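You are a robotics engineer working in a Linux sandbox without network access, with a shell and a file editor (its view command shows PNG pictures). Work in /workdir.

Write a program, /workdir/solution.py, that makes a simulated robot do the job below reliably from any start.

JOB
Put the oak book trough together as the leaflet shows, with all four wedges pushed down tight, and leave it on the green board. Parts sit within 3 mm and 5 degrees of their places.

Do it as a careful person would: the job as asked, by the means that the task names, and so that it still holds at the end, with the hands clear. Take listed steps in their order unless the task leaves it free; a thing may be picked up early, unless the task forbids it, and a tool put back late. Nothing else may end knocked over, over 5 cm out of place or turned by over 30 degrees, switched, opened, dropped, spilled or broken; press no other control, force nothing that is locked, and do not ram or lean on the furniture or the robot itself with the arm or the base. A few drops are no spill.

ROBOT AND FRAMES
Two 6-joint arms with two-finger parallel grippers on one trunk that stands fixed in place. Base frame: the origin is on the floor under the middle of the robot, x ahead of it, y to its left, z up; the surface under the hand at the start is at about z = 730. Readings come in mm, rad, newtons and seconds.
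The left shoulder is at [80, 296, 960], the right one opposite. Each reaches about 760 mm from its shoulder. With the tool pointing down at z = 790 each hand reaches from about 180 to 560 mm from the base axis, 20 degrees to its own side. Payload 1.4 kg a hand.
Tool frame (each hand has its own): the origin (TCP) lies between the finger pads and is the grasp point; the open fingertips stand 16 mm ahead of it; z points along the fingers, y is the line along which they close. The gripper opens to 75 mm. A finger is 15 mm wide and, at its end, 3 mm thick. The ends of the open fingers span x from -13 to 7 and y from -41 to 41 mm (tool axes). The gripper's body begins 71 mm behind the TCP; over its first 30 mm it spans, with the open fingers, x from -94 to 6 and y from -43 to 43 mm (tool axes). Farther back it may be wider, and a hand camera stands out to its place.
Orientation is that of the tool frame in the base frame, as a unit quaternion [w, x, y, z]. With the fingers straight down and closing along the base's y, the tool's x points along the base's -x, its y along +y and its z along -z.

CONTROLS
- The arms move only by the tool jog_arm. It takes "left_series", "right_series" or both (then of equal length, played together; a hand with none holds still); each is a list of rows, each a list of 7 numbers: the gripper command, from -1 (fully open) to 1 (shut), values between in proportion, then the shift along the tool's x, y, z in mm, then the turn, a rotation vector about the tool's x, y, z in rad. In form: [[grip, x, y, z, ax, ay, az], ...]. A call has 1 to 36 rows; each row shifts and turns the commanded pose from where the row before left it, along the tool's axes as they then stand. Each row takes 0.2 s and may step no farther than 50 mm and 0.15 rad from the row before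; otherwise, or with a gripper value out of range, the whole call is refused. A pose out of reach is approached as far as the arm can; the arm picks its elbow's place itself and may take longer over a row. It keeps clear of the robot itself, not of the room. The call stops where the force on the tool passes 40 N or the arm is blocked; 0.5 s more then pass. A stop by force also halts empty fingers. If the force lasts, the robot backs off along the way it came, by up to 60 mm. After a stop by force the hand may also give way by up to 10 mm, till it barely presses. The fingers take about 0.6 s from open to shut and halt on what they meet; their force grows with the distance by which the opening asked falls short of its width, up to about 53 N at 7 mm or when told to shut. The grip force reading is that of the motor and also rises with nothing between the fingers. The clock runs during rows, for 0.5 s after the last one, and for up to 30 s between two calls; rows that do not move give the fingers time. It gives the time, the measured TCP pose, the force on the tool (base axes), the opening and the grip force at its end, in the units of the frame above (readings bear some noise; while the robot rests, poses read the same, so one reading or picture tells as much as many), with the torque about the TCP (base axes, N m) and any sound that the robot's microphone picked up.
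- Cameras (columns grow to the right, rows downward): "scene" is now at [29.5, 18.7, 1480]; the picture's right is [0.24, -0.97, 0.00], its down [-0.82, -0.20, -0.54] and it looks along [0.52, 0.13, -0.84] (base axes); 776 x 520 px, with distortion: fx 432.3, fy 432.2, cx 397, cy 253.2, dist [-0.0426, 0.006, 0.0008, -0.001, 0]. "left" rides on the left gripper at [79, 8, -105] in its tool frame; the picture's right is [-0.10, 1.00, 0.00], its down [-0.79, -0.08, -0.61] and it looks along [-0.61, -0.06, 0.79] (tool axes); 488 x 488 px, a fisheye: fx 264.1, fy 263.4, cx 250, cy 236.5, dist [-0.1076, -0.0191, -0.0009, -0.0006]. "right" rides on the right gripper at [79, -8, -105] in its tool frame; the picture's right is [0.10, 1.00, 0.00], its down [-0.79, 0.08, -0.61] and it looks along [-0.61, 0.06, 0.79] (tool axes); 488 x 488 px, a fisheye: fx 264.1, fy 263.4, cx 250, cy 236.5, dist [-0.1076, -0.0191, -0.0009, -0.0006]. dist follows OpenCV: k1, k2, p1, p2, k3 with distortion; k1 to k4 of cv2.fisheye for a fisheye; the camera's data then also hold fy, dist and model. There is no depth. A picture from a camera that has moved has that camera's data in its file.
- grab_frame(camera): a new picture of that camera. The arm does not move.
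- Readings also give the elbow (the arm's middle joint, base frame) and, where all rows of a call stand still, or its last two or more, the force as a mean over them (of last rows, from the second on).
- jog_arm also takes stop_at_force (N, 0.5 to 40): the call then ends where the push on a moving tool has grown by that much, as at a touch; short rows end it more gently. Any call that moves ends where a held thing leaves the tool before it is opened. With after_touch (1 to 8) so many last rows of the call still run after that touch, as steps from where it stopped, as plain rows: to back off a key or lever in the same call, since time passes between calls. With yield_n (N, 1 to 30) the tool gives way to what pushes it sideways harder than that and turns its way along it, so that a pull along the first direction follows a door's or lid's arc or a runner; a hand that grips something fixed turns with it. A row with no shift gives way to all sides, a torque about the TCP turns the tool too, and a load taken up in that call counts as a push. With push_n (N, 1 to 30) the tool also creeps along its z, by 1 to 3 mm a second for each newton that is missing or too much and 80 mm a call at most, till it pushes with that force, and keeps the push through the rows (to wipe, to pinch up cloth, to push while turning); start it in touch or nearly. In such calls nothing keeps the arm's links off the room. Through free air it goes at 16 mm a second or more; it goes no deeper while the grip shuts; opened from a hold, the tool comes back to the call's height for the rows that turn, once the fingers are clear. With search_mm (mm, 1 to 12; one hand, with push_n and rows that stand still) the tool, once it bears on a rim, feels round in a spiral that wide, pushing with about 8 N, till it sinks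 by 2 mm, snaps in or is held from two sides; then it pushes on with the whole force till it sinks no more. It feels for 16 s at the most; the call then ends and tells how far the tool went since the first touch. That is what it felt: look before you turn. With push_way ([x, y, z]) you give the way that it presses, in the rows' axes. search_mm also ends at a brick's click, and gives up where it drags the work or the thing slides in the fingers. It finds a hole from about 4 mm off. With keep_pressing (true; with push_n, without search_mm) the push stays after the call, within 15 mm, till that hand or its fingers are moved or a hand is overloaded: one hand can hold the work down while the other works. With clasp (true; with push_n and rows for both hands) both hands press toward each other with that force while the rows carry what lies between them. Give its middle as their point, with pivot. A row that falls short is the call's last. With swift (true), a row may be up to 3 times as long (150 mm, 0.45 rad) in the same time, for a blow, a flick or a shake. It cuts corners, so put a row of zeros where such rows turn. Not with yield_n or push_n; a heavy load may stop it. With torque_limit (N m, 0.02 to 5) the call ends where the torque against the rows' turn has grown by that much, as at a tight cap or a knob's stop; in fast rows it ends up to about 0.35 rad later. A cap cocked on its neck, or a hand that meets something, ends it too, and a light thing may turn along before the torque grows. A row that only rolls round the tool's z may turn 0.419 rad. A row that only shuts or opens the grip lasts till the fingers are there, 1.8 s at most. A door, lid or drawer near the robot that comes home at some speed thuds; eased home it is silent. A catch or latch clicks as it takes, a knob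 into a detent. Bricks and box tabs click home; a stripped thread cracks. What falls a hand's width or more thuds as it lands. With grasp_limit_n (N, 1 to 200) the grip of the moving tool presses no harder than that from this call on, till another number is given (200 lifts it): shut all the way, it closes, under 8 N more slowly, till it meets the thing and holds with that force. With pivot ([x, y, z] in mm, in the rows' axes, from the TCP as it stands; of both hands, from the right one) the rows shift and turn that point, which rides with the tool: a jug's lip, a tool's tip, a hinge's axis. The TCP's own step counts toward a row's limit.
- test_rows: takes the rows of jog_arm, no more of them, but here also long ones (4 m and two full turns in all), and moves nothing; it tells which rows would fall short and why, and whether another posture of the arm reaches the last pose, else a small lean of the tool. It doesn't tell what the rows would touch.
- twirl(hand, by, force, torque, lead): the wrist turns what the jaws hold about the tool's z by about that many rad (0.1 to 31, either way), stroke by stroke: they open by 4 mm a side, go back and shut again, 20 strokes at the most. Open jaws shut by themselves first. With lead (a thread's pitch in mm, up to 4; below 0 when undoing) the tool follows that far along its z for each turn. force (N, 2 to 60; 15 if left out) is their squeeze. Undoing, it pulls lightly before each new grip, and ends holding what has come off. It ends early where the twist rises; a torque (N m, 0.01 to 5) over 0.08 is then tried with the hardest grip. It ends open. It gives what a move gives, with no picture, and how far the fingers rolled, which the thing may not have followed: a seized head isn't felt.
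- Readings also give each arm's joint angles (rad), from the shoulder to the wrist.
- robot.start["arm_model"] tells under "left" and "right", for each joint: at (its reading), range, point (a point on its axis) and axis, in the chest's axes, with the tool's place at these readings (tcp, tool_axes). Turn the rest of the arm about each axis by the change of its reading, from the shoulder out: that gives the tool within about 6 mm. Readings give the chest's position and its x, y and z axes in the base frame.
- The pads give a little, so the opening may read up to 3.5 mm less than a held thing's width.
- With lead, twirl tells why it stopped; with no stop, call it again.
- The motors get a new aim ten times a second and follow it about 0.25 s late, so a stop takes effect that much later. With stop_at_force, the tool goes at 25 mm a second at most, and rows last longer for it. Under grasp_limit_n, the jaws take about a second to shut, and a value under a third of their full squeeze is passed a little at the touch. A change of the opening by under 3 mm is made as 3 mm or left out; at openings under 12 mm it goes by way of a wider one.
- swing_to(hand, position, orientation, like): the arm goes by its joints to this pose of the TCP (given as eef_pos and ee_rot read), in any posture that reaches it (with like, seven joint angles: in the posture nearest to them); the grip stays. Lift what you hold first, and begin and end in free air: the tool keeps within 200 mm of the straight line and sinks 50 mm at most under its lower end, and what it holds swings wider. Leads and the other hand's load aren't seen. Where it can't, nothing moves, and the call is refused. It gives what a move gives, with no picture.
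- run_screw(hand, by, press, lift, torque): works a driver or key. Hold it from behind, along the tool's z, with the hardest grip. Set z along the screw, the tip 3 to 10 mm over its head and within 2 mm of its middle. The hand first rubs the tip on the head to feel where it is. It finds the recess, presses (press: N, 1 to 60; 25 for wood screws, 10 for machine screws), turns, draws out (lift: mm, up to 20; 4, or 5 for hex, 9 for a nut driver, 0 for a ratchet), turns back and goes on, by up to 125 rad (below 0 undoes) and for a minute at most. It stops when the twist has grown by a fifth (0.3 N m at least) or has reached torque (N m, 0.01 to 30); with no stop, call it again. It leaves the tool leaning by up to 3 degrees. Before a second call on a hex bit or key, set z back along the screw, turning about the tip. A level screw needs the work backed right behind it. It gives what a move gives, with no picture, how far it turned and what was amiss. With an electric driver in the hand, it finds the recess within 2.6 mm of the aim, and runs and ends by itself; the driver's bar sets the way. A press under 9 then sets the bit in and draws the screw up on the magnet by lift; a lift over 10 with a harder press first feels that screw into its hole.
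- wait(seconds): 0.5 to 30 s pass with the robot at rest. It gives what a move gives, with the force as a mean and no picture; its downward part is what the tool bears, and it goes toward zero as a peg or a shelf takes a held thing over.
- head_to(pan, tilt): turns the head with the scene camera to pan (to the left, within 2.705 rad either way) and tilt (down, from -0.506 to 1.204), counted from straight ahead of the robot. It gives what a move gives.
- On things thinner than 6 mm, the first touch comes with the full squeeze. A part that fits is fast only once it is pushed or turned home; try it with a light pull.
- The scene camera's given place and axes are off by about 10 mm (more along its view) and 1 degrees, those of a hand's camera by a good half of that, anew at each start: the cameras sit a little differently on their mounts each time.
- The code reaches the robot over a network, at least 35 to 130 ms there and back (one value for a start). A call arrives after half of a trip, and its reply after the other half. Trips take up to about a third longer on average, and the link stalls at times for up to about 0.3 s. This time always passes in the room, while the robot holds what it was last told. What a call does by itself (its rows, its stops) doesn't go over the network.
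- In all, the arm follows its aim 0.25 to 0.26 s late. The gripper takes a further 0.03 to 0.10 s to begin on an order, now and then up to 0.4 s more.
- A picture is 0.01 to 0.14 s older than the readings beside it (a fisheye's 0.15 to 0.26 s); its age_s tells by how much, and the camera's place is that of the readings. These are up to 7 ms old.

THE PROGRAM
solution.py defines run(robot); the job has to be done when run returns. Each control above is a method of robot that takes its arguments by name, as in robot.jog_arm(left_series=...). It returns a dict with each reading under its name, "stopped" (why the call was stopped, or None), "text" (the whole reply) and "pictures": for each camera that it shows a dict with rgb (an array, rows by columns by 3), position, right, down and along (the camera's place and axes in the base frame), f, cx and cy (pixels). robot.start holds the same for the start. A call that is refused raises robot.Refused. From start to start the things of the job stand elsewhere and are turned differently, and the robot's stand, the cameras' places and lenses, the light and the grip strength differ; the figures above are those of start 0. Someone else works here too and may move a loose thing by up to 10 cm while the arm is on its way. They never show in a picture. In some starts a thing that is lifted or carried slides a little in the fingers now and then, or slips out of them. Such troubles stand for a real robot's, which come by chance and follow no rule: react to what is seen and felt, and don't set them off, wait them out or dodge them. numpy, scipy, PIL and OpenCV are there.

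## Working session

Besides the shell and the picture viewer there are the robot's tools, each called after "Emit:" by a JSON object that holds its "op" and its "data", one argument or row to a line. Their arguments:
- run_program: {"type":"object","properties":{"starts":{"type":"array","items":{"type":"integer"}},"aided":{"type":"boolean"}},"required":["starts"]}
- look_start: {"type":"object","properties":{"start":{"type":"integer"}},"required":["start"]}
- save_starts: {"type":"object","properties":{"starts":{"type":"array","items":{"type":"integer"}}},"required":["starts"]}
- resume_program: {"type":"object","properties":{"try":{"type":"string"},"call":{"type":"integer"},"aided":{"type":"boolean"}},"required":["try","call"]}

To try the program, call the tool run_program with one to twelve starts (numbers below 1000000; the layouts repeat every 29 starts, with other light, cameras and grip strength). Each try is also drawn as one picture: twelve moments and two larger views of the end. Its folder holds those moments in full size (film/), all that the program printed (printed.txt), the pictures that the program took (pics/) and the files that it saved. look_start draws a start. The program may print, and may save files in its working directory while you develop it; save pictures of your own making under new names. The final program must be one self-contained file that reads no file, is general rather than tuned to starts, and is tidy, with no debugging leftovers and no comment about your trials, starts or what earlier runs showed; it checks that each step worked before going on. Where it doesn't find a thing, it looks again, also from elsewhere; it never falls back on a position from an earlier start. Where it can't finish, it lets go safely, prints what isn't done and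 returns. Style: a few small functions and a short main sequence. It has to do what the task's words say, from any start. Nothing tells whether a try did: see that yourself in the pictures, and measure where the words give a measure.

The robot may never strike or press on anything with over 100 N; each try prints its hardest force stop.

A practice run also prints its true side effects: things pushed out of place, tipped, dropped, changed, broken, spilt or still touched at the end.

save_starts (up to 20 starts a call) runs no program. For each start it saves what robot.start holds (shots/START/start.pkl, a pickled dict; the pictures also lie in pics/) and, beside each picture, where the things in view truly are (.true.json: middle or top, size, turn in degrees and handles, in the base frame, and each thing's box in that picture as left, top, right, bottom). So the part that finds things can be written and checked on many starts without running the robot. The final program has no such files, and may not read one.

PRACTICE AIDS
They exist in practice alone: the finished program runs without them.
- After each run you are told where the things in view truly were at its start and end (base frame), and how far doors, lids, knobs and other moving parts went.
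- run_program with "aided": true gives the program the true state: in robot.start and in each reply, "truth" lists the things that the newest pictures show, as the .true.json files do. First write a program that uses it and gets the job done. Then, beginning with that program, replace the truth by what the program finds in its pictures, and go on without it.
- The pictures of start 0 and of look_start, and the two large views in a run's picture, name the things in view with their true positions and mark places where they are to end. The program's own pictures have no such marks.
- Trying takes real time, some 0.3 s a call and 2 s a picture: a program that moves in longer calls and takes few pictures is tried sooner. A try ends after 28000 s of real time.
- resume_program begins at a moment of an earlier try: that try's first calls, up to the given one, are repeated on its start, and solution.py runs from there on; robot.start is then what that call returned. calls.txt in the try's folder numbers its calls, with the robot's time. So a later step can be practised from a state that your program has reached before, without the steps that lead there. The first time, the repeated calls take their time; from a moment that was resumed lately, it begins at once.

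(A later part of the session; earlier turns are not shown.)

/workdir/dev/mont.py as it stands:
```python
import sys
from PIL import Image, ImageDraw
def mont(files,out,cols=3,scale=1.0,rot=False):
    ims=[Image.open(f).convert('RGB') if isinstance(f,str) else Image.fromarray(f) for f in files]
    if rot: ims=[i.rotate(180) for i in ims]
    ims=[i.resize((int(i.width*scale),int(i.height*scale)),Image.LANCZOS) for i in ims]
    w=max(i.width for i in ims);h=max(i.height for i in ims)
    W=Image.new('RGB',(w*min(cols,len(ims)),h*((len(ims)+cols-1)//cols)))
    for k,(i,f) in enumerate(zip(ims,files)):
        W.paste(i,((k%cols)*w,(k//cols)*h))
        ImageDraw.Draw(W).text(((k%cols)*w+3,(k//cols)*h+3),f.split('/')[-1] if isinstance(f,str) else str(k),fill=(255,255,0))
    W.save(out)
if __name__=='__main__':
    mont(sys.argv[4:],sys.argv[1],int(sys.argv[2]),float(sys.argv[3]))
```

```bash
cd /workdir; for s in 59 69 75; do echo == $s; grep -a -n "PRINT" runs/033_start$s/log.txt | head -3; n=$(grep -a -n "PRINT While" runs/033_start$s/log.txt | grep slid | head -1 | cut -d: -f1); sed -n "$((n-14)),$((n+12))p" runs/033_start$s/log.txt | cut -c1-200; done
```

```text
== 59
168:PRINT While putting the rail on: the end has slid in the left hand
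173:PRINT While putting the rail on: the end has slid in the left hand
178:PRINT While putting the rail on: the end has slid in the left hand
  look 46 t=248 (0.2s) 0.99 r[ 0.8 -0.1  1.2  0.   0.3 -0.1] s0.99/137 r1.00/187 e0.95/43
lift right hand 25
  look 47 t=252 (0.2s) 0.97 r[ 0.4  0.1  0.3 -0.2  0.2 -0. ] s0.99/156 r0.97/156 e0.89/61
  choose best_grasp [-18.   0.  98.   0. 145.   0.] 1.00 (0.0s)
take left hand end
  choose come_near  1.00 (0.0s)
  look 48 t=259 (0.3s) 0.96 l[-0.8 -2.2  1.9 -0.2  0.   0.1] s0.99/206 r1.00/42 e0.87/165 e1.00/24 w0.95/21
       tilt 6.4 s L0.5 [-1.9  0.9] ws+1 0.6
  look 49 t=263 (0.2s) 0.96 l[-0.7 -1.7 -0.1  0.1  0.  -0. ] s0.99/213 e0.92/198 w0.70/27
  look 50 t=267 (0.2s) 0.97 l[ 0.3 -0.1 -0.4  0.  -0.1 -0. ] s1.00/202 e0.96/200 w0.66/35
bring_together rail
  choose bring_together [444.12 133.34 740.     0.     0.     0.6 ] 1.00 (0.1s)
lift left hand 8
  look 51 t=270 (0.7s) 0.96 l[-0.4  0.6 -0.6  0.1  0.2  0.1] s0.99/193 e0.93/171 w0.74/31
PRINT While putting the rail on: the end has slid in the left hand
recover False
set_aside left hand
  choose set_aside [479.93 167.96 740.86   5.48  -0.05  -0.98] 1.00 (0.0s)
  look 52 t=272 (0.2s) 0.96 l[-0.3  0.1 -0.8  0.   0.2 -0.1] s0.99/191 e0.93/171 w0.67/30
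PRINT While putting the rail on: the end has slid in the left hand
recover False
set_aside left hand
  choose set_aside [482.37 165.61 740.72   4.56  -0.05  -1.14] 1.00 (0.0s)
  look 53 t=274 (0.2s) 0.96 l[ 0.1 -0.2 -0.2  0.1 -0.2 -0.1] s1.00/190 e0.93/171 w0.72/32
PRINT While putting the rail on: the end has slid in the left hand
recover True
set_aside left hand
== 69
53:PRINT While putting the shelf on: the end has slid in the left hand
58:PRINT While putting the shelf on: the end has slid in the left hand
63:PRINT While putting the shelf on: the end has slid in the left hand
  look 11 t=80 (0.2s) 0.97 r[ 1.5 -2.   0.2 -0.2  0.7  0.1] s0.97/196 r0.93/103 e0.99/68
  choose best_grasp [-18.   0.  98.   0. 145.   0.] 1.00 (0.0s)
  choose best_grasp [-18.   0.  98.   0. 145.   0.] 1.00 (0.0s)
take left hand end
  choose come_near  1.00 (0.0s)
  look 12 t=86 (0.2s) 0.98 l[-0.  -1.8 -0.5 -0.2 -0.  -0.6] s0.98/114 r1.00/19 e0.99/160
  look 13 t=89 (0.2s) 0.97 l[ 0.1 -0.9  0.8  0.1  0.2  0.1] s1.00/98 e0.92/186
  look 14 t=93 (0.2s) 0.99 l[-0.2 -0.1  0.  -0.1  0.2  0.2] s0.99/87 e0.99/186
bring_together shelf
  choose bring_together [596.32 196.09 740.     0.     0.   -19.6 ] 0.60 (2.7s)
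  choose make_way  1.00 (0.0s)
lift left hand 8
  look 15 t=102 (0.2s) 0.99 l[-0.1 -0.7 -1.2  0.  -0.  -0.1] e0.99/166
  look 16 t=105 (0.8s) 0.96 l[ 1.3  6.3  0.9  0.  -0.1 -0.1] e0.97/157 e0.91/111
PRINT While putting the shelf on: the end has slid in the left hand
recover False
set_aside left hand
  choose set_aside [605.13 208.9  740.     0.     0.   -19.47] 1.00 (0.0s)
  look 17 t=107 (0.2s) 0.97 l[-1.2 -0.3 -0.3 -0.2  0.3 -0.5] e0.98/166 e0.96/113
PRINT While putting the shelf on: the end has slid in the left hand
recover False
set_aside left hand
  choose set_aside [609.79 205.69 740.     0.     0.   -20.2 ] 1.00 (0.0s)
  look 18 t=109 (0.2s) 0.96 l[ 0.   0.1 -0.1 -0.1 -0.1  0.1] e0.98/173 e0.89/113
PRINT While putting the shelf on: the end has slid in the left hand
recover True
set_aside left hand
== 75
223:PRINT While putting the rail on: the arm was stopped: out of reach
384:PRINT While putting the end on: the end has slid in the right hand
395:PRINT While putting the end on: the end has slid in the right hand
  look 114 t=595 (0.3s) 0.94 l[3.8 0.6 2.3 0.3 0.4 0.2] s1.00/210 r0.86/153 e0.98/148 e0.87/82 b0.95/21 w0.52/29
  look 115 t=599 (0.3s) 0.95 l[ 1.5  0.   0.9 -0.1 -0.3  0.2] s1.00/207 r0.88/155 e0.99/153 e0.87/86 b0.91/23 w0.72/29 w1.00/14
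start_end end
level
  look 116 t=602 (1.6s) 0.96 l[ 0.2 -0.1 -0.9  0.1 -0.2  0.1] r[ 1.8  0.7  3.7  0.5 -0.7 -0.1] h[ 1.5  0.1  0.5  0.  -0.2 -0. ] s1.00/382 r0.90/309 e0.96/186 e0.98/235 b0.96/119 w0.76/29 w1.00/29 w1.0
       tilt -3.2 s L0.4 [-2.2 -9.5] R71.2 r L0.5 [-3.4  0.7] R70.3 ws+1 0.8 wr+1 -2.0
feed end (0, 0) (-21.0, 9.0, 39.2) 
  look 117 t=602 (0.7s) 0.96 r[ 0.2  0.1  0.2  0.1 -0.   0. ] l[-0.   0.1  0.1 -0.   0.  -0. ] h[ 0.1  0.  -0.1 -0.   0.   0. ] s1.00/380 r0.90/309 e0.95/185 e0.99/238 b0.97/117 w0.79/28 w1.00/29 w1.0
       tilt -3.2 s L0.4 [-2.  -9.4] R71.0 r L0.5 [-3.4  0.9] R70.1 ws+1 0.7 wr+1 -2.0
    misfit -3 [ -4.02 -14.     4.9   -4.69   4.77   4.49]
    aim -3 3.0 3s [ 0.6  0.3  1.3  0.5 -0.4  0.1]
    aim -3 0.7 6s [-0.3 -1.3  0.8  0.5  0.1  0.4]
  look 118 t=617 (0.7s) 0.96 r[ 0.1 -0.1 -0.2  0.  -0.1  0.2] l[ 0.  -0.2  0.  -0.   0.1  0.1] h[ 0.1 -0.1  0.  -0.  -0.   0. ] s0.99/367 r0.91/311 e0.93/186 e0.96/214 b0.93/98 w0.75/28 w1.00/33 w1.00
       tilt -3.1 s L0.4 [-1.7 -9.5] R58.4 r L0.6 [-2.7  0.5] R68.9 ws+1 0.7 wr+1 -2.0
PRINT While putting the end on: the end has slid in the right hand
recover False
set_aside left hand
  look 119 t=621 (0.2s) 0.96 l[ 0.4  1.7  0.3 -0.1 -0.  -0.1] s1.00/209 r0.91/157 e0.98/155 e0.98/66 w0.75/28
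release left hand
  look 120 t=626 (0.3s) 0.94 l[ 0.   0.3 -0.8 -0.4  0.  -0.2] s1.00/208 r0.81/169 e0.98/165 e0.96/97 w0.64/22 w0.84/32
       tilt 4.6 s L0.2 [ 0.1 -7.2] R58.3 r L0.8 [ 0.6 -0.6] R56.9 ws+1 0.7 wr+1 -2.0
park left hand
set_aside right hand
  choose set_aside [ 426.01 -159.58  740.      0.      0.     -0.23] 1.00 (0.0s)
  look 121 t=634 (0.3s) 0.93 r[-0.2  1.9  1.1 -0.4  0.4 -0.4] s0.96/165 r0.93/184 e0.73/33 e0.99/167 b0.84/101 w1.00/32 w1.00/19
PRINT While putting the end on: the end has slid in the right hand
recover False
```

```bash
cd /workdir; python3 /tmp/fs.py 33 end 2>&1 | cut -c1-220; cat /tmp/fs.py
```

```text
import re,sys,glob,numpy as np
np.set_printoptions(suppress=True,linewidth=200)
def nums(s): return np.array([float(x) for x in re.findall(r'-?\d+\.?\d*(?:e-?\d+)?',s)])
f=lambda v:'['+' '.join('%.1f'%x for x in v)+']'
for d in sorted(glob.glob('runs/%s_start*'%sys.argv[1])):
    L=open(d+'/log.txt',errors='ignore').read().split('\n')
    cur=None
    for l in L:
        if l.startswith('feed '): cur=dict(name=l.split()[1],head=re.search(r'[\(\[].*?[\)\]]',l).group(0)+('2' if 'second' in l else ''),aims=[],push=[],after=[],adv=[])
        elif cur and 'misfit -3' in l: cur['aims'].append(nums(l.split('[')[1]))
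        elif cur and 'misfit 0' in l: cur['after'].append(nums(l.split('[')[1]))
        elif cur and '    aim 3' in l: cur['adv']=nums(l.split('[')[1])
        elif cur and '    push' in l: cur['push'].append(nums(l.split('[')[1]))
        elif cur and 'FED' in l:
            if cur['name'] in sys.argv[2:] and cur['aims'] and cur['after']:
                print(d[14:],cur['name'][0],cur['head'].replace(' ',''),l.split()[-1][0],len(cur['aims']),f(cur['aims'][-1]),'adv',f(cur['adv']),'push',f(cur['push'][0]), '->',*[f(a[:3]) for a in cur['after']],f(cur['after'][-1][3:]))
            cur=None
```

```bash
cd /workdir; python3 /tmp/fs.py 033 shelf rail 2>&1 | cut -c1-200; echo; python3 /tmp/fs.py 033 end 2>&1 | cut -c1-220
```

```text
58 s (0,0) T 3 [-0.3 -1.6 -0.4 -0.7 -0.3 -0.6] adv [-0.3 -1.6 -0.0 -0.7 0.0 -1.8] push [0.1 1.6 0.1] -> [0.1 10.3 0.2] [0.3 0.1 -1.7]
58 r (0,0) F 4 [0.8 1.6 0.3 1.1 -0.1 -1.0] adv [0.4 -2.7 -0.9 0.9 -0.3 -1.6] push [3.4 -0.6 0.1] -> [3.9 -0.5 -1.0] [0.9 -0.6 -2.4]
58 r (0,0) T 2 [-0.4 -0.5 -0.1 1.4 0.3 -0.6] adv [-1.4 -1.0 0.1 1.5 -0.1 -1.6] push [0.6 0.9 0.9] -> [-0.2 3.5 0.6] [-0.3 8.7 0.2] [1.4 -0.2 -0.9]
59 s (0,0) T 2 [0.8 1.1 -0.2 1.4 -0.4 0.3] adv [-0.3 -0.9 -0.5 1.3 0.2 -0.6] push [-0.7 1.2 -0.0] -> [0.3 7.8 -1.4] [2.1 0.3 -0.5]
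64 s (0,0) T 5 [0.1 -1.0 0.3 -0.4 -0.1 -0.5] adv [0.2 -1.2 -0.0 -0.6 -0.2 -1.4] push [-1.4 4.7 2.0] -> [0.1 9.3 -0.4] [0.1 -0.5 -1.4]
64 r (0,0) T 2 [0.5 -0.8 -0.1 -0.2 -0.5 -0.5] adv [0.1 -1.3 -0.2 -0.2 -0.3 -1.7] push [-0.0 1.7 0.8] -> [0.2 8.0 -0.3] [0.6 -0.3 -1.0]
66 s (0,0) T 3 [0.4 0.7 -0.4 -0.2 0.1 -0.4] adv [0.1 -1.4 0.5 -0.1 0.2 -0.8] push [-1.9 3.1 1.5] -> [-0.5 8.6 1.0] [0.9 -0.2 -1.0]
66 r (0,0) F 3 [-0.7 -0.1 -0.1 0.1 -0.4 -0.4] adv [0.5 -2.2 -0.8 0.1 -0.2 -1.9] push [2.2 -0.6 0.0] -> [4.4 -0.3 -0.5] [0.1 -0.3 -2.4]
66 r (0,0) F 2 [0.5 -0.8 0.3 0.3 -0.2 -0.3] adv [0.8 -2.0 -0.7 0.1 -0.3 -1.6] push [3.1 -0.2 0.1] -> [5.9 -0.3 -0.2] [0.1 -0.5 -2.5]
66 r (1.4,0) F 2 [0.4 -0.5 0.1 0.2 -0.1 -1.1] adv [0.7 -2.1 -0.1 0.2 -0.3 -2.1] push [2.0 -0.6 0.0] -> [5.6 -0.4 0.2] [0.2 -0.4 -2.7]
66 r (-1.4,0) T 2 [0.8 -2.3 0.2 -0.1 -0.5 -0.2] adv [-0.4 -1.4 0.5 0.0 -0.3 -1.8] push [-0.7 1.9 1.4] -> [-0.8 5.0 1.5] [0.5 -0.5 -1.6]
73 s (0,0) F 2 [0.1 -3.0 0.6 -0.5 -0.1 -0.4] adv [0.0 -0.7 0.6 -0.6 -0.1 -1.4] push [0.7 -0.5 -0.1] -> [2.3 0.2 0.6] [-0.8 -0.1 -1.7]
73 s (0,0) F 2 [0.2 -1.8 0.0 -1.0 -0.2 -0.9] adv [0.7 -0.9 -0.9 -1.3 -0.2 -2.0] push [0.7 -0.5 0.7] -> [2.8 0.2 -0.5] [-1.2 -0.3 -2.2]
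73 s (1.4,0) T 2 [0.1 -0.9 0.3 -0.4 0.1 -1.3] adv [0.2 -0.5 0.1 -0.5 -0.2 -1.9] push [-2.5 3.2 1.3] -> [-0.0 14.8 -0.1] [1.2 -0.1 -1.0]
73 r (0,0) F 3 [0.6 -0.8 -0.0 0.2 0.3 -1.4] adv [0.1 -2.6 -1.4 0.4 -0.2 -1.6] push [1.2 -0.4 -0.2] -> [2.8 -0.7 -1.3] [0.5 -0.1 -2.2]
73 r (0,0) T 2 [-0.3 -0.7 -0.4 1.1 -0.3 -0.4] adv [-0.3 -0.4 0.1 1.4 -0.2 -1.4] push [-1.0 2.5 1.0] -> [-0.4 6.3 0.5] [1.9 -0.4 -1.0]
75 s (0,0) F 3 [0.4 -2.1 -0.2 -0.1 -0.4 -0.7] adv [0.5 -2.4 -1.0 -0.3 -0.2 -2.2] push [1.6 -0.5 -0.8] -> [3.4 -1.7 -12.4] [-2.4 -0.3 -2.6]
75 s (0,0) T 3 [-0.1 -0.7 0.0 -0.0 0.4 -0.1] adv [0.5 -2.1 0.3 0.1 0.4 -1.3] push [-0.6 1.9 0.6] -> [-0.0 13.5 0.5] [1.4 0.0 -0.6]
75 r (0,0) T 2 [0.6 1.2 0.1 0.8 -0.2 -0.0] adv [-0.3 -1.4 0.4 0.9 0.2 -1.0] push [-0.2 2.3 1.2] -> [-0.8 6.2 1.0] [1.3 -0.0 -0.7]
76 s (0,0) F 3 [0.2 -0.2 0.3 0.7 -0.1 -0.1] adv [0.6 -2.4 -1.0 0.6 0.0 -1.1] push [1.9 -0.7 -0.1] -> [3.9 -1.1 -1.0] [0.6 0.2 -1.6]
76 s (0,0) T 1 [-0.6 -1.3 0.1 0.9 -0.4 0.3] adv [-0.2 -2.1 0.2 0.8 0.2 -1.1] push [-1.6 3.9 2.0] -> [0.1 8.4 -0.4] [1.3 -0.3 -0.4]
76 r (0,0) T 4 [0.6 2.3 0.6 0.5 0.3 0.2] adv [0.5 -2.4 0.4 0.5 0.2 -0.6] push [1.3 0.2 0.0] -> [0.7 5.1 -0.6] [0.7 0.5 -0.3]
78 s (0,0) T 2 [0.5 -2.4 -0.0 -0.3 -0.9 -0.2] adv [0.1 -0.7 -0.1 -0.3 -0.0 -2.1] push [-1.5 1.2 0.1] -> [0.0 8.9 0.0] [0.5 -0.3 -1.2]
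78 r (0,0) T 2 [0.0 1.1 0.1 -0.2 -0.4 -0.7] adv [-0.6 -0.3 0.5 0.0 -0.2 -1.2] push [-1.6 2.5 0.5] -> [-0.8 6.5 1.1] [0.4 -0.2 -1.0]
80 s (0,0) T 3 [0.0 -0.2 -0.3 0.4 -0.7 -0.3] adv [-0.5 -1.4 -0.3 0.4 -0.2 -1.3] push [-2.0 2.1 0.3] -> [-0.3 9.6 0.4] [1.6 -0.4 -0.9]
80 r (0,0) F 2 [-0.1 0.3 -0.5 -0.2 0.2 -0.7] adv [-0.0 -1.3 0.1 -0.0 -0.1 -0.8] push [0.6 -0.0 -0.2] -> [0.7 1.2 -0.4] [0.6 1.5 0.0] [0.7 1.6 0.5] [0.1 -0.2 -1.2]
80 r (0,0) F 2 [-0.2 1.4 -0.1 -0.1 -0.1 -0.8] adv [0.1 -0.2 0.5 0.1 -0.2 -1.1] push [0.2 -0.2 0.1] -> [1.0 1.8 0.3] [1.2 1.8 0.5] [1.1 2.0 0.9] [0.3 -0.5 -1.4]
80 r (1.4,0) T 1 [-0.7 -1.6 -0.2 -0.1 -0.7 -0.8] adv [-1.6 -0.8 0.3 0.2 -0.3 -1.5] push [-3.4 5.4 1.0] -> [-1.9 15.5 0.9] [1.5 -0.3 -0.2]
81 s (0,0) F 3 [-0.2 -2.4 0.3 0.6 -0.1 -0.8] adv [1.1 -2.1 -0.2 0.8 -0.6 -2.2] push [2.9 0.1 0.1] -> [5.9 -0.5 -0.0] [0.6 -1.0 -3.0]
81 s (0,0) F 2 [0.5 -0.8 -0.1 0.7 0.2 -1.5] adv [1.3 -2.6 -0.2 0.6 -0.4 -2.7] push [3.2 -0.3 0.3] -> [5.7 -0.6 -0.4] [0.4 -0.9 -3.3]
81 s (1.4,0) F 2 [0.8 -1.2 0.1 1.0 -0.5 -1.3] adv [1.3 -2.6 -0.9 1.2 -0.7 -2.5] push [1.3 -0.2 -0.2] -> [5.3 -0.6 -1.2] [1.0 -0.5 -3.0]
81 s (-1.4,0) T 2 [0.3 -0.8 0.1 1.5 -0.2 -0.1] adv [-0.0 -1.6 0.3 1.4 -0.5 -1.4] push [0.2 0.6 0.2] -> [-0.0 6.0 -0.2] [1.8 -0.7 -1.5]
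81 r (0,0) T 4 [-0.1 -2.8 -0.4 0.4 -0.2 -0.9] adv [-0.8 -1.3 0.1 0.6 -0.2 -2.5] push [-1.4 1.7 1.3] -> [-0.6 6.5 0.7] [1.4 -0.3 -2.0]
84 s (0,0) T 2 [-0.1 -2.0 -0.4 -0.2 -0.6 -0.5] adv [0.0 -0.8 0.6 -0.2 -0.2 -1.6] push [-0.4 1.9 1.4] -> [-0.2 8.3 0.3] [0.4 -0.2 -1.2]
84 r (0,0) F 3 [-0.8 -1.0 -0.1 0.7 -0.6 -0.8] adv [-0.8 -3.2 -1.9 0.4 -0.2 -2.4] push [2.2 -0.5 -0.8] -> [2.0 -1.1 -2.0] [0.5 -0.5 -2.9]
84 r (0,0) T 2 [-0.2 -1.5 -0.1 1.0 -0.7 -0.7] adv [-0.8 -2.2 0.0 1.1 -0.4 -2.3] push [-1.8 3.0 1.6] -> [-0.5 6.2 1.3] [2.0 -0.3 -1.8]

58 e (0,0) T 3 [0.1 -2.1 0.6 0.2 -0.5 -0.7] adv [-0.8 -1.6 -0.7 1.4 -0.4 -0.9] push [-0.7 4.6 0.5] -> [-0.7 6.2 0.1] [2.2 -0.2 -0.8]
58 e (0,0)2 T 6 [1.4 -1.2 0.2 -0.1 -1.1 0.2] adv [-1.1 -1.6 -0.3 1.1 -0.6 1.0] push [-1.9 5.9 -0.6] -> [-1.1 7.3 -0.3] [0.2 -0.5 3.9]
64 e (0,0) T 3 [-0.3 -1.1 -0.1 -0.0 -0.0 -0.6] adv [-0.7 -0.4 0.6 1.3 0.0 -0.5] push [-0.1 5.0 0.7] -> [-0.4 6.8 0.3] [2.3 0.2 -0.1]
64 e (0,0)2 T 6 [-0.1 -0.6 -0.6 -0.0 -0.5 0.4] adv [-0.8 -1.5 -0.7 1.7 -0.2 1.3] push [-0.9 4.6 0.0] -> [-0.2 6.0 -0.7] [0.6 0.0 4.2]
66 e (0,0) T 4 [0.3 0.5 -0.9 -0.1 -0.4 0.0] adv [0.3 0.5 0.4 0.7 -0.6 0.6] push [-0.4 5.3 0.5] -> [-0.2 9.0 -0.0] [1.4 -0.4 1.2]
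66 e (0,0)2 T 6 [0.2 0.7 0.4 0.3 -1.2 0.1] adv [0.5 -0.2 1.0 2.0 -1.0 1.0] push [-1.2 2.4 -0.3] -> [-1.2 5.9 0.6] [0.4 -1.2 3.8]
73 e (0,0) T 3 [-0.3 0.5 -0.2 0.3 -0.3 0.1] adv [-0.4 -0.5 0.2 1.9 -0.0 -0.4] push [-1.4 5.5 0.4] -> [-0.9 8.0 0.8] [2.8 0.1 0.1]
73 e (0,0)2 F 6 [0.2 -1.6 0.3 2.5 -0.6 2.0] adv [-1.2 -3.2 0.3 3.6 -0.3 3.2] push [0.1 0.5 0.3] -> [-1.3 -0.5 0.1] [2.0 -1.1 4.8]
73 e (0,0)2 F 6 [-0.4 -3.6 -0.1 2.3 -1.0 1.7] adv [-1.0 -3.2 -1.2 3.3 -1.2 2.6] push [0.8 -1.0 0.6] -> [0.6 -2.1 -3.0] [1.8 -1.6 3.6]
73 e (1.4,0)2 F 3 [-0.7 -2.1 -0.3 1.5 -0.5 1.3] adv [-1.4 -4.1 -0.2 2.8 -0.3 2.5] push [0.7 0.3 1.1] -> [0.7 -2.1 -0.2] [1.4 -0.8 3.7]
73 e (-1.4,0)2 F 2 [0.8 -0.2 -0.1 1.2 -1.0 0.6] adv [-0.2 -3.7 -0.3 1.7 -0.8 1.4] push [1.2 -0.7 1.0] -> [-1.1 -1.2 -1.0] [0.2 -1.5 2.6]
73 e (0,1.6)2 F 2 [-0.3 -0.7 -0.5 1.3 -1.1 0.9] adv [-1.3 -3.3 -0.8 2.4 -0.8 2.1] push [0.7 0.7 1.0] -> [-1.4 -1.0 -0.1] [0.9 -1.4 3.1]
73 e (0,-1.6)2 F 2 [-0.4 -0.7 -0.1 1.2 -0.5 1.0] adv [-0.7 -3.2 0.0 2.5 -0.2 2.3] push [1.0 0.5 0.8] -> [-1.0 -1.0 -1.6] [1.0 -0.8 3.3]
73 e (0,0)2 F 2 [-0.8 -1.6 -0.9 1.2 -0.9 1.1] adv [-1.9 -1.9 -0.0 2.6 -1.0 2.1] push [1.1 -0.3 0.4] -> [-1.3 -1.2 -1.0] [1.1 -1.2 3.0]
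73 e (0,0)2 F 6 [0.2 -1.1 -0.2 2.0 -1.0 1.2] adv [-0.9 -2.8 0.7 2.7 -1.2 2.3] push [1.4 -0.7 1.3] -> [-1.2 -1.1 0.2] [1.0 -1.8 3.3]
73 e (0,0)2 F 6 [0.3 -3.5 -0.4 2.1 -0.4 1.8] adv [-1.0 -3.4 0.2 3.2 -0.7 2.8] push [0.6 -0.7 0.8] -> [-1.3 -1.4 -0.5] [1.7 -1.4 4.1]
73 e (0,0) T 2 [-0.7 0.2 0.1 0.7 -0.6 0.3] adv [-0.4 -0.5 0.8 1.9 -0.6 -0.5] push [-0.9 3.7 0.4] -> [-1.0 5.7 1.5] [2.4 -0.5 -0.2]
73 e (0,0)2 T 6 [-0.2 -2.9 0.8 2.0 -0.0 1.8] adv [-0.1 -0.7 1.3 3.4 -0.3 3.0] push [-2.3 5.4 -0.7] -> [-1.6 8.6 2.4] [1.5 -0.2 6.2]
76 e (0,0) T 2 [-0.7 0.6 -0.6 0.1 -0.5 0.3] adv [-0.2 -0.2 0.4 1.3 -0.4 0.4] push [-1.0 3.2 0.1] -> [-0.6 5.3 0.1] [1.9 -0.6 0.7]
76 e (0,0)2 F 6 [0.7 -3.1 1.3 1.1 -1.6 1.2] adv [-0.7 -3.6 0.7 2.9 -1.0 2.7] push [0.5 -0.1 0.7] -> [1.6 -2.1 1.1] [1.2 -1.4 4.1]
76 e (0,0)2 T 5 [-0.0 -1.8 -0.2 1.8 -0.5 1.4] adv [-1.8 0.1 0.5 3.0 -0.5 2.9] push [-1.2 4.3 -0.5] -> [-1.1 7.7 0.2] [1.0 -0.1 6.2]
78 e (0,0) T 2 [0.2 -0.4 0.5 0.5 -0.0 0.1] adv [-0.4 -0.3 1.1 1.7 -0.1 0.5] push [-0.3 5.5 0.3] -> [-0.4 7.7 -0.3] [2.5 0.2 0.8]
78 e (0,0)2 T 6 [0.2 -1.5 0.6 2.1 -0.7 1.8] adv [-0.9 -1.2 -0.3 3.6 -0.5 2.9] push [-1.6 2.1 -0.7] -> [-1.2 5.2 0.7] [1.6 -0.8 5.8]
80 e (0,0) F 2 [-0.8 -0.9 0.4 0.6 -0.0 -0.5] adv [-1.8 -2.8 0.1 0.9 -0.1 -0.7] push [-0.2 -0.1 -0.2] -> [-2.5 -0.5 -0.0] [0.8 -0.1 -0.8]
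80 e (0,0) T 3 [-0.2 -1.2 0.3 0.2 -0.2 -0.6] adv [-0.7 -0.1 1.2 1.1 -0.3 -0.5] push [-1.6 4.5 -0.3] -> [-0.2 8.3 -0.5] [1.6 -0.4 0.5]
80 e (0,0)2 T 6 [0.2 1.5 0.1 -0.5 -1.6 0.1] adv [0.8 -0.8 0.3 1.1 -1.5 0.4] push [-1.7 4.2 -1.1] -> [-0.9 7.1 -0.3] [-0.2 -1.0 3.4]
81 e (0,0) F 3 [0.7 -1.7 0.1 0.9 -0.8 -0.2] adv [-1.2 -3.2 0.2 1.7 -0.8 -0.9] push [0.4 -0.2 0.4] -> [-1.7 -0.1 -0.6] [1.6 -0.8 -0.8]
81 e (0,0) T 3 [-0.6 -0.8 0.3 0.9 -0.9 0.1] adv [-1.5 -2.5 0.5 2.0 -0.7 -0.4] push [0.7 7.7 1.0] -> [0.0 6.8 -1.1] [3.4 -1.3 -0.1]
81 e (0,0)2 T 6 [1.2 -1.6 0.1 1.4 -2.0 1.0] adv [-1.3 -0.7 0.1 3.2 -1.4 2.3] push [-1.6 3.5 -0.1] -> [-1.6 5.9 0.8] [1.3 -1.5 5.3]
84 e (0,0) T 2 [-0.4 0.8 -0.1 0.3 -0.2 0.0] adv [-0.3 -0.3 0.4 1.5 -0.1 -0.4] push [-0.1 5.7 0.5] -> [-0.7 7.1 0.1] [2.2 -0.4 -0.0]
84 e (0,0)2 F 6 [1.0 -0.3 0.5 0.2 -1.6 0.1] adv [1.5 -4.1 1.2 1.2 -1.3 0.9] push [1.6 -1.3 1.1] -> [1.9 -2.6 1.6] [-0.6 -2.2 2.2]
84 e (0,0)2 T 2 [-0.3 -1.6 0.7 1.2 -0.8 0.8] adv [-0.2 -0.6 -0.0 2.8 -0.9 2.3] push [-1.2 4.6 0.0] -> [-2.5 7.0 1.2] [0.8 -0.9 5.3]
```

```bash
cd /workdir; n=$(grep -a -n "^start_end" runs/033_start73/log.txt | head -1 | cut -d: -f1); sed -n "$n,$((n+125))p" runs/033_start73/log.txt | grep -av "  look" | cut -c1-170
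```

```text
start_end end
level
       tilt -3.1 s L0.4 [-2.6 -9.6] R68.5 r L0.7 [-0.8 -2.8] R66.4 ws+1 -1.0 wr+1 -2.0
feed end (0, 0) (-21.0, 9.0, 39.2) 
       tilt -3.1 s L0.5 [-2.2 -9.8] R68.4 r L0.6 [-0.5 -2.8] R66.4 ws+1 -0.9 wr+1 -2.0
    misfit -3 [ -3.34 -10.87  12.01  -4.64   0.62   5.39]
    aim -3 3.0 1s [-2.  -0.3  0.7  0.4 -0.1  0.4]
    aim -3 0.7 2s [-0.4 -2.1  0.6  1.   0.1 -0.5]
       tilt -3.1 s L0.4 [ -1.6 -10.7] R60.1 r L0.6 [-1.1 -0.9] R72.6 ws+1 -0.9 wr+1 -2.0
    misfit -3 [-0.13 -3.16  0.95  0.85  0.32 -0.83]
    aim -3 3.0 2s [-1.1  0.2  1.3  0.6 -0.   0.1]
    aim -3 0.7 1s [ 0.1 -0.3  0.1  0.4 -0.3  0.1]
       tilt -3.1 s L0.5 [ -1.6 -10.5] R56.5 r L0.6 [-1.1 -0.9] R67.2 ws+1 -0.8 wr+1 -2.0
    misfit -3 [-0.3   0.49 -0.23  0.3  -0.31  0.08]
    aim 3.5 0.9 5s [-0.4 -0.5  0.2  1.9 -0.  -0.4]
    push 2.0 moved [-1.35  5.53  0.39] [-1.46 -0.5   0.01]
       tilt -3.0 s L0.4 [ -1.4 -10.5] R46.0 r L0.6 [-1.1 -1. ] R59.9 ws+1 -0.8 wr+1 -2.0
    misfit 0 [-0.94  7.96  0.85  2.83  0.15  0.13]
  FED end True
feed end (0, 0) (45.2, 9.0, 105.7) second
       tilt -3.0 s L0.4 [ -1.2 -10.5] R46.1 r L0.6 [-1.  -0.9] R59.9 ws+1 -0.8 wr+1 -2.0
    misfit -3 [-0.64 -2.59 -8.76  2.38  0.11  0.55]
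    aim -3 0.7 8s [-1.9 -1.5 -2.1  1.5 -0.9  1.2]
       tilt -3.0 s L0.4 [-1.8 -5. ] R45.9 r L0.6 [ 0.7 -3.6] R57.4 ws+1 -0.8 wr+1 -2.0
    misfit -3 [-4.14 -0.54  0.25  1.45 -0.94  1.03]
    brace [ 0.47 -0.05  0.5 ]
    aim -3 0.7 6s [-0.4 -1.6  0.1  2.3 -0.6  1.6]
       tilt -3.0 s L0.4 [ 0.5 -4.8] R46.3 r L0.7 [ 0.4 -3.6] R58.1 ws+1 -0.9 wr+1 -2.0
    misfit -3 [-1.22 -1.16  0.24  2.34 -0.61  1.52]
    brace [ 0.59 -0.06  0.62]
    aim -3 0.7 6s [-0.  -1.3  0.7  2.5 -0.6  1.8]
       tilt -2.9 s L0.5 [ 2.  -4.3] R46.7 r L0.6 [ 0.2 -3.3] R58.1 ws+1 -1.0 wr+1 -2.0
    misfit -3 [ 0.49 -1.16  0.58  2.4  -0.57  1.87]
    brace [ 0.46 -0.05  0.48]
    aim -3 0.7 5s [-0.2 -0.9  0.2  2.4 -0.5  1.8]
       tilt -3.0 s L0.5 [ 2.  -4.8] R47.0 r L0.6 [ 0.1 -3.5] R58.4 ws+1 -1.0 wr+1 -2.0
    misfit -3 [ 0.49 -1.48  0.49  2.44 -0.55  1.86]
    brace [ 0.34 -0.04  0.36]
    aim -3 0.7 5s [ 0.2 -1.5  0.2  2.4 -0.4  2. ]
       tilt -3.0 s L0.5 [ 1.7 -5.2] R47.1 r L0.6 [ 0.1 -3.6] R58.5 ws+1 -1.1 wr+1 -2.0
    misfit -3 [ 0.18 -1.58  0.31  2.46 -0.57  1.97]
    brace [ 0.28 -0.03  0.29]
    aim -3 0.7 1s [-0.  -2.   0.1  2.4 -0.6  1.8]
    aim 3.5 0.9 5s [-1.2 -3.2  0.3  3.6 -0.3  3.2]
    push 2.0 moved [0.06 0.54 0.31] [-0.34  0.06  0.05]
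       tilt -2.9 s L0.5 [ 1.7 -5.5] R49.5 r L0.6 [ 0.7 -2.6] R54.4 ws+1 -1.1 wr+1 -2.0
    misfit 0 [-1.28 -0.47  0.05  2.04 -1.14  4.85]
    aim -6 3.0 3s [-4.1 -2.  -4.7  0.4 -0.5  0.7]
  FED end False
feed end (0, 0) (45.2, 9.0, 105.7) second
       tilt -3.1 s L0.5 [ 0.7 -9.8] R50.5 r L0.5 [-0.9 -1.6] R63.8 ws+1 -1.1 wr+1 -2.0
    misfit -3 [-0.1  -6.69 -5.51  1.31 -0.65 -0.17]
    aim -3 0.7 7s [-0.5 -3.1 -0.4  1.6 -0.9  1.4]
       tilt -3.1 s L0.4 [-0.1 -5. ] R47.8 r L0.5 [ 0.3 -3.8] R58.8 ws+1 -1.1 wr+1 -2.0
    misfit -3 [-2.26 -1.87  1.25  1.51 -0.89  1.47]
    brace [ 0.12 -0.01  0.13]
    aim -3 0.7 6s [-0.1 -3.1 -0.2  1.9 -0.4  1.5]
       tilt -3.1 s L0.4 [ 0.8 -5.9] R48.4 r L0.5 [-0.2 -3.3] R60.1 ws+1 -1.1 wr+1 -2.0
    misfit -3 [-0.96 -3.13 -0.03  2.06 -0.91  1.51]
    brace [ 0.24 -0.02  0.25]
    aim -3 0.7 6s [-0.6 -3.2  0.1  2.2 -0.9  1.5]
       tilt -3.1 s L0.4 [ 1.2 -6. ] R48.7 r L0.4 [-0.3 -3.2] R60.5 ws+1 -1.1 wr+1 -2.0
    misfit -3 [-0.39 -3.48 -0.21  2.25 -0.88  1.71]
    brace [ 0.32 -0.03  0.33]
    aim -3 0.7 1s [-0.5 -3.6  0.1  2.4 -0.9  1.8]
       tilt -3.1 s L0.4 [ 1.4 -5.9] R48.7 r L0.4 [-0.2 -3.2] R60.5 ws+1 -1.2 wr+1 -2.0
    misfit -3 [-0.3  -3.51 -0.19  2.3  -0.94  1.73]
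    brace [ 0.38 -0.04  0.39]
    aim -3 0.7 0s [-0.2 -3.5  0.   2.3 -0.9  1.7]
       tilt -3.1 s L0.4 [ 1.7 -6. ] R48.7 r L0.4 [-0.1 -3.2] R60.6 ws+1 -1.2 wr+1 -2.0
    misfit -3 [-0.4  -3.59 -0.08  2.32 -0.99  1.72]
    brace [ 0.43 -0.05  0.45]
    aim -3 0.7 6s [ 0.4 -4.3  0.4  2.3 -0.9  1.8]
    aim 3.5 0.9 5s [-1.  -3.2 -1.2  3.3 -1.2  2.6]
    push 2.0 moved [ 0.77 -0.98  0.56] [-0.9   0.16  0.21]
       tilt -3.1 s L0.5 [ 3.  -8.6] R49.9 r L0.4 [-0.7 -1.6] R56.2 ws+1 -1.2 wr+1 -2.0
    misfit 0 [ 0.59 -2.07 -2.98  1.78 -1.63  3.65]
    aim -6 3.0 3s [-1.3 -2.  -1.1  0.7 -1.   0.5]
  FED end False
feed end (1.4, 0) (45.2, 9.0, 105.7) second
       tilt -3.1 s L0.5 [ 2.1 -5. ] R49.1 r L0.4 [ 0.1 -5.8] R61.8 ws+1 -1.1 wr+1 -2.0
    misfit -3 [-1.6  -4.89  3.43  1.34 -0.9  -0.28]
    aim -3 0.7 7s [-1.6 -2.5 -0.4  1.1 -0.3  1. ]
       tilt -3.1 s L0.5 [ 1.5 -8.1] R48.5 r L0.4 [ 0.2 -5.6] R59.8 ws+1 -1.1 wr+1 -2.0
    misfit -3 [-1.61 -2.77 -0.41  1.23 -0.54  1.09]
    brace [ 0.25 -0.02  0.25]
    aim -3 0.7 3s [-0.3 -3.3  0.   1.6 -0.5  1.2]
       tilt -3.1 s L0.5 [ 2.3 -7.8] R47.7 r L0.4 [ 0.2 -5.7] R59.1 ws+1 -1.0 wr+1 -2.0
    misfit -3 [-0.7  -2.12 -0.34  1.53 -0.48  1.27]
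    aim 3.5 0.9 6s [-1.4 -4.1 -0.2  2.8 -0.3  2.5]
    push 2.0 moved [0.71 0.29 1.1 ] [-0.55 -0.42 -0.16]
       tilt -3.2 s L0.5 [ 2.8 -8.4] R50.6 r L0.4 [ 0.8 -5.6] R56.2 ws+1 -1.0 wr+1 -2.0
    misfit 0 [ 0.65 -2.14 -0.21  1.44 -0.75  3.71]
    aim -6 3.0 3s [-1.4 -0.8 -0.3  0.6 -0.9  0.7]
  FED end False
feed end (-1.4, 0) (45.2, 9.0, 105.7) second
       tilt -3.2 s L0.5 [ 3.  -8.4] R47.0 r L0.4 [ 0.2 -5.9] R59.5 ws+1 -0.9 wr+1 -2.0
    misfit -3 [ 2.14 -2.55 -0.03  1.4  -0.83  0.13]
    aim -3 0.7 3s [-0.1  0.9  0.1  1.1 -1.   0.7]
       tilt -3.3 s L0.5 [ 2.  -8.6] R45.4 r L0.4 [ 0.5 -6.1] R57.2 ws+1 -0.9 wr+1 -2.0
    misfit -3 [ 0.83 -0.25 -0.14  1.16 -0.96  0.55]
```

```bash
cd /workdir; n=$(grep -a -n "^start_end" runs/033_start73/log.txt | head -1 | cut -d: -f1); sed -n "$n,$((n+125))p" runs/033_start73/log.txt | grep -a -B3 "misfit 0" | cut -c1-200; cat dev/lib.py | head -60
```

```text
    push 2.0 moved [-1.35  5.53  0.39] [-1.46 -0.5   0.01]
  look 111 t=584 (0.7s) 0.93 r[ 0.7 -0.8 -0.1  0.  -0.  -0.1] l[ 0.2  0.3 -0.1 -0.  -0.1  0.1] h[-0. -0.  0. -0.  0. -0.] s0.98/369 r0.90/274 e0.93/183 e0.87/223 b0.99/84 w0.55/29 w0.97/33 w0.83/29
       tilt -3.0 s L0.4 [ -1.4 -10.5] R46.0 r L0.6 [-1.1 -1. ] R59.9 ws+1 -0.8 wr+1 -2.0
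    misfit 0 [-0.94  7.96  0.85  2.83  0.15  0.13]
--
    push 2.0 moved [0.06 0.54 0.31] [-0.34  0.06  0.05]
  look 118 t=637 (0.8s) 0.92 r[ 0.8 -1.  -0.2  0.  -0.1 -0.2] l[-0.2 -0.1 -0.3  0.  -0.  -0.1] h[-0.  0. -0.  0. -0. -0.] s0.98/375 r0.86/278 e0.91/188 e0.85/213 b1.00/61 w0.67/30 w0.94/34 w0.75/24
       tilt -2.9 s L0.5 [ 1.7 -5.5] R49.5 r L0.6 [ 0.7 -2.6] R54.4 ws+1 -1.1 wr+1 -2.0
    misfit 0 [-1.28 -0.47  0.05  2.04 -1.14  4.85]
--
    push 2.0 moved [ 0.77 -0.98  0.56] [-0.9   0.16  0.21]
  look 125 t=691 (0.8s) 0.93 r[ 0.7 -0.8  0.   0.  -0.1 -0.2] l[-0.  -0.2  0.3  0.1 -0.1  0. ] h[-0. -0.  0. -0. -0.  0.] s0.98/376 r0.90/283 e0.92/178 e0.85/234 b1.00/53 w0.70/27 w1.00/33 w0.85/27
       tilt -3.1 s L0.5 [ 3.  -8.6] R49.9 r L0.4 [-0.7 -1.6] R56.2 ws+1 -1.2 wr+1 -2.0
    misfit 0 [ 0.59 -2.07 -2.98  1.78 -1.63  3.65]
--
    push 2.0 moved [0.71 0.29 1.1 ] [-0.55 -0.42 -0.16]
  look 129 t=721 (0.7s) 0.91 r[ 0.8 -1.2 -0.1  0.1  0.1 -0.2] l[ 0.1  0.4  0.2  0.  -0.   0.1] h[-0. -0. -0.  0. -0. -0.] s0.98/376 r0.75/284 e0.94/183 e0.87/232 b0.98/54 w0.71/28 w1.00/33 w0.89/27
       tilt -3.2 s L0.5 [ 2.8 -8.4] R50.6 r L0.4 [ 0.8 -5.6] R56.2 ws+1 -1.0 wr+1 -2.0
    misfit 0 [ 0.65 -2.14 -0.21  1.44 -0.75  3.71]
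import glob, pickle, sys, json, time
sys.path.insert(0,'/workdir/dev')
from mont import mont
for _f in sorted(glob.glob('/workdir/src/[a-y]_*.py'))+['/workdir/dev/dbg.py','/workdir/dev/calib.py']:
    exec(compile(open(_f).read(),_f,'exec'))
def truth_things(tr):
    out=[]
    for t in tr:
        k={'green board':'board','trough shelf':'shelf','trough rail':'rail','trough end':'end','dark wedge':'wedge','wedge block':'block'}.get(t['name'])
        if k:
            c=np.array(t.get('centre',t.get('top')),float); c[2]={'board':740,'shelf':749,'rail':762,'end':740,'wedge':745,'block':740}[k]
            out.append(Thing(k,pose(c,[0,0,np.radians(t['yaw']+90)]),SHAPES[k]))
    return out
class FakeRobot:
    def __init__(s,pics): s.pics={n:{**p,'rgb':cv2.imdecode(p['rgb'],1)} for n,p in pics}
    def grab_frame(s,camera): return {'pictures':s.pics}
def load_look(path):
    state,pics=pickle.load(open(path,'rb')); r=FakeRobot(pics)
    b,(hands,k)=decode(state,r); return b,hands,k
def draw(b,hands,out='/tmp/a.png',scale=2,crop=None):
    ims=[overlay(b.view(getattr(h,'camera',h)),[b.board]+b.parts,b.blockers(),scale)[::-1,::-1] for h in hands]
    if crop: ims=[im[crop[1]*scale:crop[3]*scale,crop[0]*scale:crop[2]*scale] for im in ims]
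    mont([np.ascontiguousarray(i) for i in ims],out,2)
```

```bash
cd /workdir; python3 dev/mont.py /tmp/a.png 2 0.9 runs/033_start73/v118_right.jpg runs/033_start73/v118_left.jpg runs/033_start73/v129_right.jpg runs/033_start73/v129_left.jpg
```

```text
(no output)
```

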